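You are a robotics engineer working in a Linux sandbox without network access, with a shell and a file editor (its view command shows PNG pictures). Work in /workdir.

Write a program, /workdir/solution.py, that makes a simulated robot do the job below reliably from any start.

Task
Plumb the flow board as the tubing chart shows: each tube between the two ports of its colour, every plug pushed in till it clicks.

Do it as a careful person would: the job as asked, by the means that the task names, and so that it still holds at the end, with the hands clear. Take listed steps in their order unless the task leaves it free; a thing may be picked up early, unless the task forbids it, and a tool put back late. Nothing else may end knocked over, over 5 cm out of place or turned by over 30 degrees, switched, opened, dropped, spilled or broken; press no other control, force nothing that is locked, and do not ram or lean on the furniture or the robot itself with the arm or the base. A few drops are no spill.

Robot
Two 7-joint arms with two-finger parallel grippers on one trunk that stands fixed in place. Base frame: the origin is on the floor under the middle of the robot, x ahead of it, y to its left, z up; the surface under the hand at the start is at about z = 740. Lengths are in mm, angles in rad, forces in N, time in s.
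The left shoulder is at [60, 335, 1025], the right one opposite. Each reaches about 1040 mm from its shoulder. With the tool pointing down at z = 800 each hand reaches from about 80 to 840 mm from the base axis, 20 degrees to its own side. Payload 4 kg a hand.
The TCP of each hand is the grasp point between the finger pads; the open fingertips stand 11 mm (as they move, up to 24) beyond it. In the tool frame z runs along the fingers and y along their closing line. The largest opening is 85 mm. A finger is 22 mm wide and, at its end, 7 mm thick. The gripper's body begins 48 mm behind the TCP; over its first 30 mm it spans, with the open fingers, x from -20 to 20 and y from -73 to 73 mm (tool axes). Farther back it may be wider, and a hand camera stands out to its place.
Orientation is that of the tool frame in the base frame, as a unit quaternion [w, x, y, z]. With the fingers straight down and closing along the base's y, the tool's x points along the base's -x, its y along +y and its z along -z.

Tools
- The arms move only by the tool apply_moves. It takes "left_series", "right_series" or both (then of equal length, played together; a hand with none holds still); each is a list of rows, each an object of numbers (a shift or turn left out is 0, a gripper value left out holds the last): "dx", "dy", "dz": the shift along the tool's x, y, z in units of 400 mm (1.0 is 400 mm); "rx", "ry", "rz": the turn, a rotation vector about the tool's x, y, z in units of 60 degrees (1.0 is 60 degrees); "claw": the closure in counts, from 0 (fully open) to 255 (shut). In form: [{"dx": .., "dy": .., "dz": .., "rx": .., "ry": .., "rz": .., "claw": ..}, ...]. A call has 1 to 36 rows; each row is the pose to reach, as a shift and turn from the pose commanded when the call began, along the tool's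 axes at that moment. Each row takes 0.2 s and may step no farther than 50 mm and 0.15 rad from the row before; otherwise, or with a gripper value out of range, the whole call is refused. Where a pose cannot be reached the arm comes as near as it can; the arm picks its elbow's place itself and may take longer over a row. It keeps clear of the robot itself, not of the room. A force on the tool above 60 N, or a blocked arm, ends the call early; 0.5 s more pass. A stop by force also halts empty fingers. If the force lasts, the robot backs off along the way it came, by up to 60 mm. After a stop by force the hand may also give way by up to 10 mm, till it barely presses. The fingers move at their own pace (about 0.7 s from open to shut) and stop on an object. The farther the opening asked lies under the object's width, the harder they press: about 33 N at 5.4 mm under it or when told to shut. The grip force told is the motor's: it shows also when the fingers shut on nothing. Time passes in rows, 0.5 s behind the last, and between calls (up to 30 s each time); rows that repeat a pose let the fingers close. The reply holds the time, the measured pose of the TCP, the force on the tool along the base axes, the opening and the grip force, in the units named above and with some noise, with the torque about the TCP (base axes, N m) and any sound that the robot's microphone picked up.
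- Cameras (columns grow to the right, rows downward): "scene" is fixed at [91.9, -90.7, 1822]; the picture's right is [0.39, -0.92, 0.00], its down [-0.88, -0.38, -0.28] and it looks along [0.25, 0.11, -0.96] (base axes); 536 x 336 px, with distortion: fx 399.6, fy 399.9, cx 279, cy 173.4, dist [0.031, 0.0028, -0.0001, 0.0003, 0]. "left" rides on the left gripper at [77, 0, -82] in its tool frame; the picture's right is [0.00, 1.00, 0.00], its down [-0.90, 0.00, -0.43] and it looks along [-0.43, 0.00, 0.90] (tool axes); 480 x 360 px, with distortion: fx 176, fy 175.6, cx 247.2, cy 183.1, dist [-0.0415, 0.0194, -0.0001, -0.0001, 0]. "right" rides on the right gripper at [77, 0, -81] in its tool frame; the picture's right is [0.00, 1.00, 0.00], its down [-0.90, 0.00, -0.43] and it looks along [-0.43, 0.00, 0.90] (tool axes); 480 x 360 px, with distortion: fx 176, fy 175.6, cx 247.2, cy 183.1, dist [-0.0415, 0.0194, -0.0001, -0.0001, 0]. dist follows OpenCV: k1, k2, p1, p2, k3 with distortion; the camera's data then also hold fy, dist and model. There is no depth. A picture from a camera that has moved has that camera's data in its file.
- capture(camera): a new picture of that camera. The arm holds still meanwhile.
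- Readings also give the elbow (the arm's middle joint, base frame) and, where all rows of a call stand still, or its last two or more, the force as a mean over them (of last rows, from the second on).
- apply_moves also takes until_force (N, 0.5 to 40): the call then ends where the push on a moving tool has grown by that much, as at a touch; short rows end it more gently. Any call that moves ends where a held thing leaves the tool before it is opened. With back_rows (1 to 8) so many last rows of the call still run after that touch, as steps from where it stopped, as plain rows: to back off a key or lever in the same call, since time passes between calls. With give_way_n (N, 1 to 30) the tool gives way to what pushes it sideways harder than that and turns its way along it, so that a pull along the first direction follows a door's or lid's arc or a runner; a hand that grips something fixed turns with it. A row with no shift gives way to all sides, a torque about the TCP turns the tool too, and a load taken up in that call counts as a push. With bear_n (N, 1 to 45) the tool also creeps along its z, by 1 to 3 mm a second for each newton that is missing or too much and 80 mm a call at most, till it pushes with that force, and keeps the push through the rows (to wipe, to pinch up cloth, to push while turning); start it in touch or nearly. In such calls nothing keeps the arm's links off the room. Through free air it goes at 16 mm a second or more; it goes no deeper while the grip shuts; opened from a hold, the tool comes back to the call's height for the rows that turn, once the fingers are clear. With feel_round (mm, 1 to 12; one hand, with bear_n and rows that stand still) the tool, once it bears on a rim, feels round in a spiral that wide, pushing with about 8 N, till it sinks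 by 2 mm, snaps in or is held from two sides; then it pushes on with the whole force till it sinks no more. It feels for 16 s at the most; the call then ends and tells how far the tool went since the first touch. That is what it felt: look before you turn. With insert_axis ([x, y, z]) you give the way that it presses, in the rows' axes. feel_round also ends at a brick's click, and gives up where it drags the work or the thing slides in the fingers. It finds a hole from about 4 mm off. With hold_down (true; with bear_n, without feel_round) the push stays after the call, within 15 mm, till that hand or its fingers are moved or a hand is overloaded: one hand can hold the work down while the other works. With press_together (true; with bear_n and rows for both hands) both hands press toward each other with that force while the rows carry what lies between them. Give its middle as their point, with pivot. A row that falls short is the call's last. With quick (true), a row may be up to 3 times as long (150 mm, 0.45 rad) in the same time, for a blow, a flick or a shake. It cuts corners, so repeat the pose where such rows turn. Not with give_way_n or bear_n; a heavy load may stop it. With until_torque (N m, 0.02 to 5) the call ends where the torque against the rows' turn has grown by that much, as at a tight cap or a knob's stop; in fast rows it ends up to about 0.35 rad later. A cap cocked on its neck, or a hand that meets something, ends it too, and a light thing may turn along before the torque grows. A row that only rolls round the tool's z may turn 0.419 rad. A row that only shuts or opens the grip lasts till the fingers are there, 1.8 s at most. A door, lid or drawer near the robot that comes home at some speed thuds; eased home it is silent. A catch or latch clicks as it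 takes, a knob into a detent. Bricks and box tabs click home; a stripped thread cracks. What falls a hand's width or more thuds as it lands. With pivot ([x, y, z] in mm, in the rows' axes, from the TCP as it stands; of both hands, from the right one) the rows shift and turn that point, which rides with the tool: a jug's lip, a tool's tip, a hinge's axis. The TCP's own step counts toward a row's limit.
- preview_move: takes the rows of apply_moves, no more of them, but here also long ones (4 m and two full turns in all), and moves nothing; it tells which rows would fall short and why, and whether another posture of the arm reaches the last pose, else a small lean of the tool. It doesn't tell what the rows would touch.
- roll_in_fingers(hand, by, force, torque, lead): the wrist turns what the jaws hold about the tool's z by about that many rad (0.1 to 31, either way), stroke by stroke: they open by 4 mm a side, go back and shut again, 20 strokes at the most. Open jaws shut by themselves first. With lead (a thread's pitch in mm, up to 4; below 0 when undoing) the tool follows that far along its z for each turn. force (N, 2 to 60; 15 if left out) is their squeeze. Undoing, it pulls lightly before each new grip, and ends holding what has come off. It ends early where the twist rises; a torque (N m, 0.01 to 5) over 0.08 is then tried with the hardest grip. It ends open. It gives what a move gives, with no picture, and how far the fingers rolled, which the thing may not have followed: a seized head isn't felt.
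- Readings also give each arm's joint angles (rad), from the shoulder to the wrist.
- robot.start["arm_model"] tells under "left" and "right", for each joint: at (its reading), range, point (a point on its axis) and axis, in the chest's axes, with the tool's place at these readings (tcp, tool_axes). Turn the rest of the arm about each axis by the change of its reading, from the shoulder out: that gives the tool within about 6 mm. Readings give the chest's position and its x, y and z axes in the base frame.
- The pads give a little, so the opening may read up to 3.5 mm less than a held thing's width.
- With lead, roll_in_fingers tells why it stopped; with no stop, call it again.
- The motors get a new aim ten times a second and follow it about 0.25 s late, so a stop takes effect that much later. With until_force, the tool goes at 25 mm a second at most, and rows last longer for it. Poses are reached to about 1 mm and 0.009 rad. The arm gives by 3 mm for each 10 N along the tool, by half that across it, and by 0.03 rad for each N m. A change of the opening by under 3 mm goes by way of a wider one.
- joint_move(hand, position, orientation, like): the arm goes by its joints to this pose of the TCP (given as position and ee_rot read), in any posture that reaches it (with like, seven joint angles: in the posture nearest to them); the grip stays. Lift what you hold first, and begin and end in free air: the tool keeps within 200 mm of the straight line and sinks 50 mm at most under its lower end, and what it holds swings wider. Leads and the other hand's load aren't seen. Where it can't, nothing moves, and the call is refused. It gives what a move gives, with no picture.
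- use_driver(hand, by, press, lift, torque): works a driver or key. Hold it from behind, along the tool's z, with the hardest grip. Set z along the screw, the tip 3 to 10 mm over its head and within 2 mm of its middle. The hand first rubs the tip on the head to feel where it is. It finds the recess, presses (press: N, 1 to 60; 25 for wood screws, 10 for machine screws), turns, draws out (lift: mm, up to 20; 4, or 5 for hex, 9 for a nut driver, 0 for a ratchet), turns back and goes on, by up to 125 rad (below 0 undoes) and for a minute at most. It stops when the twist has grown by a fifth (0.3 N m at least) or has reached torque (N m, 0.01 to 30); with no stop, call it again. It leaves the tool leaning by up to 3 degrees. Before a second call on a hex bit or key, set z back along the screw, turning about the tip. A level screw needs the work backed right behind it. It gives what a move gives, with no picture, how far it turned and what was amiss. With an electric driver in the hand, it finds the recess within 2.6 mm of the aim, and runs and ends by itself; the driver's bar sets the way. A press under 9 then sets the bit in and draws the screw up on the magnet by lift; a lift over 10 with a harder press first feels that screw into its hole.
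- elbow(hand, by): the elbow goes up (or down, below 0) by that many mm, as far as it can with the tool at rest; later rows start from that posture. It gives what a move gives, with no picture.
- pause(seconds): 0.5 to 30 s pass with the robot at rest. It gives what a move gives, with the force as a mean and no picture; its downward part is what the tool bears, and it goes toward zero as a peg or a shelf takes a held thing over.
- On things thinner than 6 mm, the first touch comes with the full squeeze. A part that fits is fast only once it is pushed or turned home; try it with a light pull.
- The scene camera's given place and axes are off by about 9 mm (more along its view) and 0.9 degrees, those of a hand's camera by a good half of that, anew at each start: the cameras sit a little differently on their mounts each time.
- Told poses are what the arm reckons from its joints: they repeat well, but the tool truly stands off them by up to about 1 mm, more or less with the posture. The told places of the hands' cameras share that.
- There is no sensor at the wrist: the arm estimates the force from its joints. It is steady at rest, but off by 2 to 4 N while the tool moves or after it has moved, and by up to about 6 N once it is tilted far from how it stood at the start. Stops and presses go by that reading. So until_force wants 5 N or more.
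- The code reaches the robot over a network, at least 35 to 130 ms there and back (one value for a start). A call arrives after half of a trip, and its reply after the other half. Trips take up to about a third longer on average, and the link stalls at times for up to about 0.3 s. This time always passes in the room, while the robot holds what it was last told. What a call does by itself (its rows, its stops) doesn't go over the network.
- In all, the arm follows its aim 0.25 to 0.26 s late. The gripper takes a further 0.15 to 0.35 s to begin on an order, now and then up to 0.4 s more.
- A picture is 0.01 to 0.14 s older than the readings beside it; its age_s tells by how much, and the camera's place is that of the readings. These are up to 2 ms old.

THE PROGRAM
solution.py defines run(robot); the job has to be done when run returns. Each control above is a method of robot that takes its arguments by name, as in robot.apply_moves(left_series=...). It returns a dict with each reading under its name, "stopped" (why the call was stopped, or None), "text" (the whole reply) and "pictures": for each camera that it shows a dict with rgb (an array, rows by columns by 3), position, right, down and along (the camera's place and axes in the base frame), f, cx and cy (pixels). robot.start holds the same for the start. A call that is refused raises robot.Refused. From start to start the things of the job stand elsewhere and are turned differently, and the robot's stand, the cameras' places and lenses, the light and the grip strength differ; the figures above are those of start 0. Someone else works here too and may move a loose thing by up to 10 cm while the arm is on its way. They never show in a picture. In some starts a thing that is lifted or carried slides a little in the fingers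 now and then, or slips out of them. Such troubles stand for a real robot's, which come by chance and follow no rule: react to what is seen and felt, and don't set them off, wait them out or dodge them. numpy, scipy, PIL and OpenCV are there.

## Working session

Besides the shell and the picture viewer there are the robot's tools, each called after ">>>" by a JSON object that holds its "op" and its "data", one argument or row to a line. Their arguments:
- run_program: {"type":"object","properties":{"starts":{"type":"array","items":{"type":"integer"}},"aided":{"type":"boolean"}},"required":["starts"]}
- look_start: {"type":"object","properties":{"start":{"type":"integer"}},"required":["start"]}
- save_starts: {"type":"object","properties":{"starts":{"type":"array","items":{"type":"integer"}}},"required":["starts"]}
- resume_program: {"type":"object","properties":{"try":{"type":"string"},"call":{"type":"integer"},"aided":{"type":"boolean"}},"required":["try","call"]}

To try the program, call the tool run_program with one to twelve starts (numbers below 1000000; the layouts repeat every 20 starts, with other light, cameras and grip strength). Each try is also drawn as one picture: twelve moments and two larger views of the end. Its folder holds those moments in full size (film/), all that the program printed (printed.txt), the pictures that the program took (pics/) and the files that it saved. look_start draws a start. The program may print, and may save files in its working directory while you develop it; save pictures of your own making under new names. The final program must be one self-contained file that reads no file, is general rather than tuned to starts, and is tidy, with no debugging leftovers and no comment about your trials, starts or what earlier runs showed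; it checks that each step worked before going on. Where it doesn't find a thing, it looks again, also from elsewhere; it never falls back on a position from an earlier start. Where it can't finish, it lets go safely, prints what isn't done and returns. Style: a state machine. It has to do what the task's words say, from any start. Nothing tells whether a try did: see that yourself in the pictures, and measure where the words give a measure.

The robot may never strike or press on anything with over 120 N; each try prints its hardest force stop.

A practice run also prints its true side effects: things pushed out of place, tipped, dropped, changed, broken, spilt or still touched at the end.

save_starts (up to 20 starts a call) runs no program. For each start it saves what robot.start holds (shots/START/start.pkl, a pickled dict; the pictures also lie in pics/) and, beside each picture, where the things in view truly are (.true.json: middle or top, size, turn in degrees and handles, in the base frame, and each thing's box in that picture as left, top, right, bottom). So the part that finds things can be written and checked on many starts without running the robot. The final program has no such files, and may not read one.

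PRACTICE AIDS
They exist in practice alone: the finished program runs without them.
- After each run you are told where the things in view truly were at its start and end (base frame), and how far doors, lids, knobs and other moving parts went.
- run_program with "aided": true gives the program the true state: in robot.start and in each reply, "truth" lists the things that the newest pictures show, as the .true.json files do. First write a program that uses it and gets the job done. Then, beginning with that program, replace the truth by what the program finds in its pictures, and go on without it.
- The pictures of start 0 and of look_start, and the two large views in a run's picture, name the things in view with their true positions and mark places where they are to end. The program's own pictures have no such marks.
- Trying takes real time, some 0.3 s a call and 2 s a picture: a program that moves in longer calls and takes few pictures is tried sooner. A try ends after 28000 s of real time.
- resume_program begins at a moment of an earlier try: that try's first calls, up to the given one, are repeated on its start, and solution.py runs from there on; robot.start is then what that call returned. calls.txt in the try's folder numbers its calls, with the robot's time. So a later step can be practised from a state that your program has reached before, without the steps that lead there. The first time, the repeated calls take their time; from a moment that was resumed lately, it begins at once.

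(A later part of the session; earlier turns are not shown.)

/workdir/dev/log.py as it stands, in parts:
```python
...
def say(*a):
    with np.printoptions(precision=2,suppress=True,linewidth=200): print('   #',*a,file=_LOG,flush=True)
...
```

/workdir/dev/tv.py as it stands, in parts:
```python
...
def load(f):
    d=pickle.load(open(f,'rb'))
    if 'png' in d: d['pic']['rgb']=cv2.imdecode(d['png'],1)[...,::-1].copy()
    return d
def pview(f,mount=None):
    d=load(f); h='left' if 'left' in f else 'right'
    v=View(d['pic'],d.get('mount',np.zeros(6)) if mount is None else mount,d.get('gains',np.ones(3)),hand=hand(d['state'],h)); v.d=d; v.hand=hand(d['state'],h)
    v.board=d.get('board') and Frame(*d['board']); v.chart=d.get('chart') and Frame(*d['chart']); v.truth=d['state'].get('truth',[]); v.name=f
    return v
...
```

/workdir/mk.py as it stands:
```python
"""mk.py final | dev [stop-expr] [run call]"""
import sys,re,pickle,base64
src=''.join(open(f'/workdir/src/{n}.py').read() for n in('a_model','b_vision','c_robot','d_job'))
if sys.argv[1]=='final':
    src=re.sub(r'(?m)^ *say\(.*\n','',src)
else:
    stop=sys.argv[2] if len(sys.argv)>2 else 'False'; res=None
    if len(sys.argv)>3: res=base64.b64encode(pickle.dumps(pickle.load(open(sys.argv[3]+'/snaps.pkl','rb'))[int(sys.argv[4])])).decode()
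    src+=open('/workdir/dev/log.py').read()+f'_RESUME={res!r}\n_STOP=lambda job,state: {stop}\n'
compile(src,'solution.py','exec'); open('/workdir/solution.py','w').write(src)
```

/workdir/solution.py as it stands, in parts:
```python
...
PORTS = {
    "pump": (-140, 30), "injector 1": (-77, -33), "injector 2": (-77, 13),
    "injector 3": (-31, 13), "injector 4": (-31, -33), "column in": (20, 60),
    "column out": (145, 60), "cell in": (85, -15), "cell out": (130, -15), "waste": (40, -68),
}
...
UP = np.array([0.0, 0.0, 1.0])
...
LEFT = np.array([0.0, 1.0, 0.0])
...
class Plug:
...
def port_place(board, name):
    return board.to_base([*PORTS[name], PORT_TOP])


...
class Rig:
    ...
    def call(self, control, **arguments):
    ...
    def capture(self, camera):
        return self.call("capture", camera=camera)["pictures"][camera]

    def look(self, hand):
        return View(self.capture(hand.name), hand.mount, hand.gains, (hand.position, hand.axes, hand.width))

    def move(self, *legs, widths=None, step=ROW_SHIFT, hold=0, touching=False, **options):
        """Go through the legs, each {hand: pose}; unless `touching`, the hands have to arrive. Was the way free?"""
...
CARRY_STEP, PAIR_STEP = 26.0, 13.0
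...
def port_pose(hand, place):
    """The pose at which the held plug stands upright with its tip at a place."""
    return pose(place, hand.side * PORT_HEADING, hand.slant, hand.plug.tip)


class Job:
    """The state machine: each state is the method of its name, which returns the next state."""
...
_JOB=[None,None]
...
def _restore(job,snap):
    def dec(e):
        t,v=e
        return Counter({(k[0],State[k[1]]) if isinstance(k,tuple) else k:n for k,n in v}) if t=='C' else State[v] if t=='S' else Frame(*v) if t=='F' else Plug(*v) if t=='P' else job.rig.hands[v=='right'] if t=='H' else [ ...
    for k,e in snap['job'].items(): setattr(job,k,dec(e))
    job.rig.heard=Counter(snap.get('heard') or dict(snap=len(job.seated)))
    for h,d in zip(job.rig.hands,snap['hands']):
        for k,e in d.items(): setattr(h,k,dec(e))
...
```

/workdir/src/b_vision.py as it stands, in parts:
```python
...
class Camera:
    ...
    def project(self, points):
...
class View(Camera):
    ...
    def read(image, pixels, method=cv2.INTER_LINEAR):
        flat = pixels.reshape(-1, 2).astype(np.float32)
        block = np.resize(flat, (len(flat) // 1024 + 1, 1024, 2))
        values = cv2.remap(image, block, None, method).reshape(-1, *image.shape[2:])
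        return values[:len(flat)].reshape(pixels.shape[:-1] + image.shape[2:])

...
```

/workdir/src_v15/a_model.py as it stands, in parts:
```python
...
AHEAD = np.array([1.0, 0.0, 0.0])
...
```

```bash
cd /workdir && cat > dev/x_noose.py <<'E'
"""x_noose.py BODYFILE : dev build whose run() restores start 819's calibration and runs the body"""
import sys,subprocess,pickle,base64
subprocess.run(['python','mk.py','dev','False'])
sn=pickle.load(open('runs/072_start819/snaps.pkl','rb')); sn=sn[max(sn)]
open('solution.py','a').write(f'''
def run(robot):
    import base64
    job=Job(robot); rig=job.rig; _JOB[:]=job,'X'
    _restore(job,_pk.loads(base64.b64decode({base64.b64encode(pickle.dumps(sn)).decode()!r})))
    L,R=job.hands
    rig.call("pause",seconds=0.5)
    job.colour='red'; job.seated=set(PORTS)-{{'pump','injector 1'}}; rig.heard['snap']=8
    for h in (L,R):
        if h.on_plug: h.plug=Plug(np.array([4.,0,20.5]),np.array([.643,0,.766])) if h is L else Plug(np.array([-1.5,0,24.7]),np.array([.669,0,.743])); h.ready=True
'''+''.join('    '+l for l in open(sys.argv[1])))
E
cat > /tmp/b.py <<'E'
rig.capture("scene"); rig.look(L)
port=port_place(R.board,'injector 1')
for beyond,height in ((60,150),(60,110),(60,70),(60,25),(30,25),(0,25)):
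    rig.move({R:port_pose(R,port+height*UP+beyond*LEFT),L:port_pose(L,port+(height+50)*UP+165*LEFT)},step=PAIR_STEP,hold=2)
    rig.capture("scene"); rig.look(L); rig.look(R)
E
python dev/x_noose.py /tmp/b.py
```

```text
(no output)
```

>>> {"op": "resume_program", "data": {
  "try": "071_start819",
  "call": 291
}}

```text
start 819: the program ran to its end; ended at 551 s after 28 calls; force stops 0; side effects: flow red tube a is still touched; flow red tube b is still touched; flow yellow tube is still touched; picture: runs/073_start819/film.png
truly, at the start (base frame, mm): red tube middle [458.0, -204.0, 743.0]; red tube plug middle [365.0, -174.0, 747.0], turned 90.0 degrees; red tube plug middle [367.0, -240.0, 747.0], turned 90.0 degrees; yellow tube middle [604.0, -213.0, 743.0]; yellow tube plug middle [585.0, -56.0, 747.0], turned 4.0 degrees; yellow tube plug middle [623.0, -370.0, 747.0], turned -177.0 degrees; blue tube middle [543.0, -341.0, 743.0]; blue tube plug middle [456.0, -296.0, 747.0], turned 80.0 degrees; blue tube plug middle [448.0, -361.0, 747.0], turned 80.0 degrees; green tube middle [562.0, 393.0, 743.0]; green tube plug middle [496.0, 465.0, 747.0], turned 60.0 degrees; green tube plug middle [465.0, 407.0, 747.0], turned 60.0 degrees; black tube middle [450.0, 306.0, 743.0]; black tube plug middle [360.0, 344.0, 747.0], turned 85.0 degrees; black tube plug middle [357.0, 278.0, 747.0], turned 85.0 degrees; flow board middle [458.0, 51.0, 762.0], turned -89.0 degrees
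truly, at the end (base frame, mm): red tube middle [437.0, 211.0, 929.0]; red tube plug middle [425.0, 292.0, 880.0], turned 95.0 degrees; red tube plug middle [420.0, 134.0, 827.0], turned -68.0 degrees; yellow tube middle [469.0, 40.0, 847.0]; yellow tube plug middle [470.0, 125.0, 796.0], turned 72.0 degrees; yellow tube plug middle [470.0, 79.0, 796.0], turned -69.0 degrees; blue tube middle [495.0, 97.0, 810.0]; blue tube plug middle [424.0, 81.0, 795.0], turned 92.0 degrees; blue tube plug middle [518.0, 31.0, 795.0], turned -71.0 degrees; green tube middle [450.0, -106.0, 853.0]; green tube plug middle [519.0, -94.0, 795.0], turned -49.0 degrees; green tube plug middle [444.0, -35.0, 796.0], turned 71.0 degrees; black tube middle [391.0, -71.0, 862.0]; black tube plug middle [390.0, 10.0, 796.0], turned 71.0 degrees; black tube plug middle [444.0, -80.0, 795.0], turned -94.0 degrees; flow board middle [458.0, 51.0, 762.0], turned -89.0 degrees
```

```bash
cd /workdir && grep -E "moves|pause" runs/073_start819/log.txt | sed -E 's/ q\[[^]]*\]//g' | cut -c1-200; cat > dev/sv.py <<'E'
exec(open('dev/tv.py').read())
ims=[]
def cr(f,sc,flip):
    v=pview(f); c=v.project(np.array([460,80,850.])); S=250
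    M=np.array([[sc,0,S/2-c[0]*sc],[0,sc,S/2-c[1]*sc]])
    im=cv2.warpAffine(np.clip(255*(v.rgb/255)**.7,0,255).astype(np.uint8)[...,::-1].copy(),M,(S,S),flags=cv2.INTER_CUBIC)
    return im[::-1,::-1].copy() if flip else im
r=sys.argv[1]
rows=[[cr(f,2.6,0) for f in sorted(glob.glob(f'runs/{r}/c*_scene.pkl'))[-6:]],[cr(f,1.4,1) for f in sorted(glob.glob(f'runs/{r}/c*_left.pkl'))[-6:]],[cv2.resize(load(f)['pic']['rgb'][::-1,::-1,::-1],(250,250),interpolation=cv2.INTER_AREA) for f in sorted(glob.glob(f'runs/{r}/c*_right.pkl'))[-6:]]]
cv2.imwrite('v/a.png',np.vstack([np.hstack(x) for x in rows if x]))
E
python dev/sv.py 073_start819
```

```text
1 t528.5 r543 pause {'seconds': 0.5} 
4 t533.5 r552 moves | L [424.0, 179.2, 1010.4] h75 r1 l42 F[-2, 0, 1] w13.5 g33 | R [430.1, 73.8, 1076.1] h-77 r0 l32 F[3, -1, 1] w13.5 g33  
5 t537.1 r557 moves | L [428.2, 301.3, 1023.1] h70 r-0 l40 F[-2, -1, 0] w13.5 g33 | R [430.4, 170.6, 972.6] h-70 r-0 l42 F[2, -1, 1] w13.5 g32  
9 t539.8 r561 moves | L [427.9, 301.6, 983.8] h70 r0 l40 F[-2, -1, 0] w13.5 g33 | R [430.7, 169.6, 932.4] h-70 r0 l42 F[2, 1, 2] w13.5 g33  
13 t542.6 r566 moves | L [428.3, 300.7, 943.5] h70 r0 l40 F[-1, 0, 0] w13.5 g33 | R [430.2, 170.6, 892.0] h-70 r0 l42 F[2, -1, 2] w13.5 g33  
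17 t545.3 r573 moves | L [428.2, 301.2, 897.8] h70 r-0 l40 F[-2, 1, 1] w13.5 g33 | R [430.1, 170.2, 847.9] h-70 r-0 l42 F[2, 0, 3] w13.5 g33  
21 t547.8 r578 moves | L [428.1, 301.2, 898.3] h70 r0 l40 F[-2, 0, 1] w13.5 g33 | R [430.6, 140.5, 847.8] h-70 r-0 l42 F[2, 1, 0] w13.5 g32  
25 t550.4 r585 moves | L [428.0, 301.2, 899.3] h70 r0 l40 F[-2, 0, 1] w13.5 g33 | R [426.4, 116.6, 845.6] h-69 r-0 l43 F[2, 12, -5] w13.5 g33  
```

View /workdir/v/a.png

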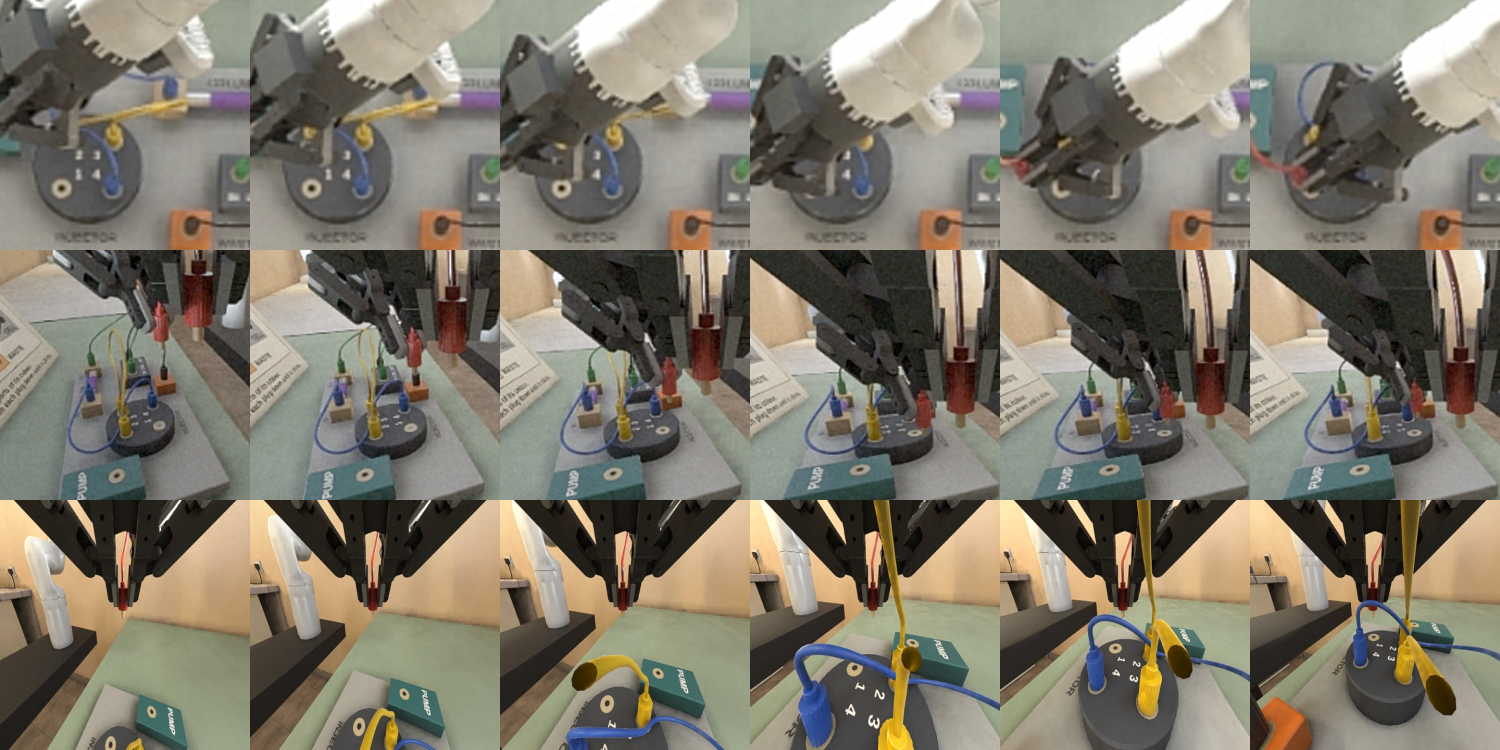

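```bash
cd /workdir && tail -5 runs/073_start819/calls.txt; cat > /tmp/b.py <<'E'
port=port_place(R.board,'injector 1')
def go(dx,beyond,height,**k):
    ok=rig.move({R:port_pose(R,port+height*UP+beyond*LEFT+dx*AHEAD),L:port_pose(L,port+(height+50)*UP+165*LEFT)},step=PAIR_STEP,hold=1,touching=True,**k)
    say(dx,beyond,height,ok); rig.look(L); rig.look(R); return ok
go(0,60,25)
go(0,60,70,until_force=6)
go(0,60,110,until_force=6)
go(0,60,170,until_force=6)
E
python dev/x_noose.py /tmp/b.py
```

```text
315 548.0 s capture
316 550.4 s apply_moves
317 550.4 s capture
318 550.5 s capture
319 550.5 s capture
```

>>> {"op": "resume_program", "data": {
  "try": "071_start819",
  "call": 294
}}

```text
start 819: the program ran to its end; ended at 548 s after 13 calls; force stops 0; side effects: flow red tube a is still touched; flow red tube b is still touched; flow yellow tube is still touched; picture: runs/074_start819/film.png
truly, at the start (base frame, mm): red tube middle [458.0, -204.0, 743.0]; red tube plug middle [365.0, -174.0, 747.0], turned 90.0 degrees; red tube plug middle [367.0, -240.0, 747.0], turned 90.0 degrees; yellow tube middle [604.0, -213.0, 743.0]; yellow tube plug middle [585.0, -56.0, 747.0], turned 4.0 degrees; yellow tube plug middle [623.0, -370.0, 747.0], turned -177.0 degrees; blue tube middle [543.0, -341.0, 743.0]; blue tube plug middle [456.0, -296.0, 747.0], turned 80.0 degrees; blue tube plug middle [448.0, -361.0, 747.0], turned 80.0 degrees; green tube middle [562.0, 393.0, 743.0]; green tube plug middle [496.0, 465.0, 747.0], turned 60.0 degrees; green tube plug middle [465.0, 407.0, 747.0], turned 60.0 degrees; black tube middle [450.0, 306.0, 743.0]; black tube plug middle [360.0, 344.0, 747.0], turned 85.0 degrees; black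 tube plug middle [357.0, 278.0, 747.0], turned 85.0 degrees; flow board middle [458.0, 51.0, 762.0], turned -89.0 degrees
truly, at the end (base frame, mm): red tube middle [424.0, 235.0, 992.0]; red tube plug middle [425.0, 292.0, 937.0], turned 95.0 degrees; red tube plug middle [422.0, 189.0, 881.0], turned -69.0 degrees; yellow tube middle [469.0, 73.0, 877.0]; yellow tube plug middle [470.0, 126.0, 796.0], turned 71.0 degrees; yellow tube plug middle [470.0, 80.0, 796.0], turned -69.0 degrees; blue tube middle [495.0, 97.0, 810.0]; blue tube plug middle [424.0, 81.0, 795.0], turned 92.0 degrees; blue tube plug middle [518.0, 31.0, 795.0], turned -71.0 degrees; green tube middle [450.0, -106.0, 853.0]; green tube plug middle [519.0, -94.0, 795.0], turned -49.0 degrees; green tube plug middle [444.0, -35.0, 796.0], turned 71.0 degrees; black tube middle [391.0, -71.0, 862.0]; black tube plug middle [390.0, 10.0, 796.0], turned 71.0 degrees; black tube plug middle [444.0, -80.0, 795.0], turned -94.0 degrees; flow board middle [458.0, 51.0, 762.0], turned -89.0 degrees
```

```bash
cd /workdir && grep -E "moves|pause|#" runs/074_start819/log.txt | sed -E 's/ q\[[^]]*\]//g; s/\| L[^|]*//' | cut -c1-200; python dev/sv.py 074_start819
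```

```text
1 t540.3 r20 pause {'seconds': 0.5} 
2 t542.1 r23 moves | R [436.0, 163.5, 848.9] h-71 r0 l41 F[2, -2, 1] w13.5 g33  
   # 0 60 25 True
5 t544.7 r30 moves | R [430.3, 169.7, 891.8] h-70 r-0 l42 F[2, -1, 0] w13.5 g33 {'until_force': 6} 
   # 0 60 70 True
8 t546.1 r34 moves | R [430.0, 170.7, 896.8] h-70 r-0 l43 F[2, 2, -2] w13.5 g33 {'until_force': 6} ["stopped in row 2 (right hand): the force on the tool changed by as much as was asked; the commanded
   # 0 60 110 False
11 t547.4 r38 moves | R [428.8, 170.9, 898.8] h-70 r-0 l43 F[2, 2, -4] w13.5 g33 {'until_force': 6} ["stopped in row 2 (right hand): the force on the tool changed by as much as was asked; the commande
   # 0 60 170 False
```

View /workdir/v/a.png

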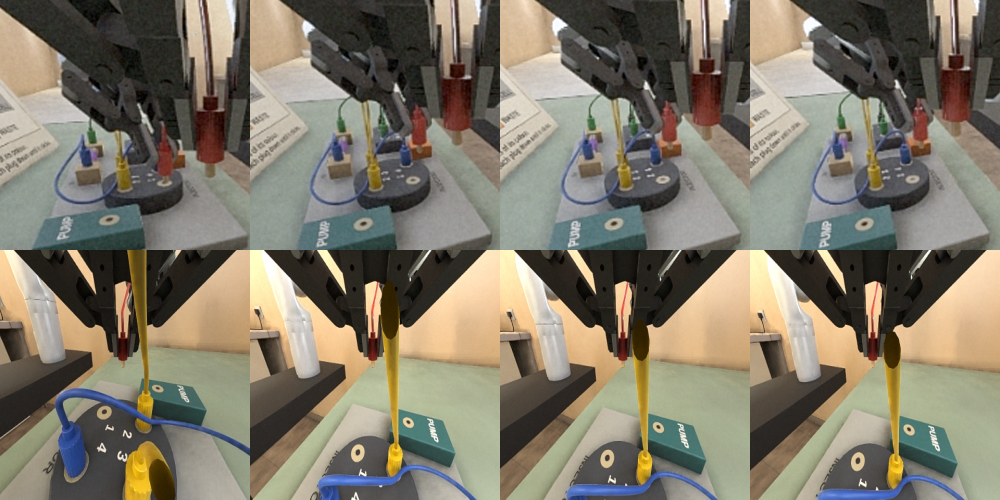

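```bash
cd /workdir && head -4 /tmp/b.py > /tmp/b0.py; (cat /tmp/b0.py; cat <<'E'
go(0,60,35)
go(-50,60,35,until_force=6)
go(-50,60,150,until_force=6)
go(0,0,150,until_force=6)
go(0,0,25,until_force=6)
go(30,-90,150,until_force=6)
E
) > /tmp/b.py; python dev/x_noose.py /tmp/b.py
```

```text
(no output)
```

>>> {"op": "resume_program", "data": {
  "try": "071_start819",
  "call": 294
}}

```text
start 819: the program ran to its end; ended at 553 s after 19 calls; force stops 0; side effects: flow red tube a is still touched; flow red tube b is still touched; flow yellow tube is still touched; picture: runs/075_start819/film.png
truly, at the start (base frame, mm): red tube middle [458.0, -204.0, 743.0]; red tube plug middle [365.0, -174.0, 747.0], turned 90.0 degrees; red tube plug middle [367.0, -240.0, 747.0], turned 90.0 degrees; yellow tube middle [604.0, -213.0, 743.0]; yellow tube plug middle [585.0, -56.0, 747.0], turned 4.0 degrees; yellow tube plug middle [623.0, -370.0, 747.0], turned -177.0 degrees; blue tube middle [543.0, -341.0, 743.0]; blue tube plug middle [456.0, -296.0, 747.0], turned 80.0 degrees; blue tube plug middle [448.0, -361.0, 747.0], turned 80.0 degrees; green tube middle [562.0, 393.0, 743.0]; green tube plug middle [496.0, 465.0, 747.0], turned 60.0 degrees; green tube plug middle [465.0, 407.0, 747.0], turned 60.0 degrees; black tube middle [450.0, 306.0, 743.0]; black tube plug middle [360.0, 344.0, 747.0], turned 85.0 degrees; black tube plug middle [357.0, 278.0, 747.0], turned 85.0 degrees; flow board middle [458.0, 51.0, 762.0], turned -89.0 degrees
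truly, at the end (base frame, mm): red tube middle [422.0, 218.0, 952.0]; red tube plug middle [425.0, 292.0, 899.0], turned 96.0 degrees; red tube plug middle [403.0, 151.0, 847.0], turned -69.0 degrees; yellow tube middle [457.0, 51.0, 859.0]; yellow tube plug middle [469.0, 126.0, 796.0], turned 70.0 degrees; yellow tube plug middle [470.0, 79.0, 797.0], turned -71.0 degrees; blue tube middle [495.0, 97.0, 810.0]; blue tube plug middle [424.0, 81.0, 795.0], turned 92.0 degrees; blue tube plug middle [518.0, 31.0, 795.0], turned -71.0 degrees; green tube middle [450.0, -106.0, 853.0]; green tube plug middle [519.0, -94.0, 795.0], turned -49.0 degrees; green tube plug middle [444.0, -35.0, 796.0], turned 71.0 degrees; black tube middle [391.0, -71.0, 862.0]; black tube plug middle [390.0, 10.0, 796.0], turned 71.0 degrees; black tube plug middle [444.0, -80.0, 795.0], turned -94.0 degrees; flow board middle [458.0, 51.0, 762.0], turned -89.0 degrees
```

```bash
cd /workdir && grep -E "moves|pause|#" runs/075_start819/log.txt | sed -E 's/ q\[[^]]*\]//g; s/\| L[^|]*//' | cut -c1-150; python dev/sv.py 075_start819
```

```text
1 t540.3 r29 pause {'seconds': 0.5} 
2 t542.1 r33 moves | R [435.6, 163.3, 858.6] h-71 r0 l41 F[2, -1, 1] w13.5 g33  
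   # 0 60 35 True
5 t545.2 r43 moves | R [380.8, 170.3, 857.7] h-70 r0 l42 F[3, 0, 1] w13.5 g33 {'until_force': 6} 
   # -50 60 35 True
8 t547.4 r50 moves | R [380.5, 170.9, 884.2] h-70 r0 l43 F[4, 1, -2] w13.5 g33 {'until_force': 6} ["stopped in row 3 (right hand): the force on the to
   # -50 60 150 False
11 t548.7 r55 moves | R [384.1, 168.2, 886.9] h-69 r-0 l43 F[5, 2, -3] w13.5 g33 {'until_force': 6} ["stopped in row 2 (right hand): the force on the 
   # 0 0 150 False
14 t552.0 r65 moves | R [410.1, 133.2, 863.7] h-70 r0 l42 F[3, 5, -3] w13.5 g33 {'until_force': 6} ["stopped in row 6 (right hand): the force on the t
   # 0 0 25 False
17 t553.2 r70 moves | R [410.1, 133.6, 865.9] h-70 r0 l42 F[3, 4, -3] w13.5 g33 {'until_force': 6} ["stopped in row 1 (right hand): the force on the t
   # 30 -90 150 False
```

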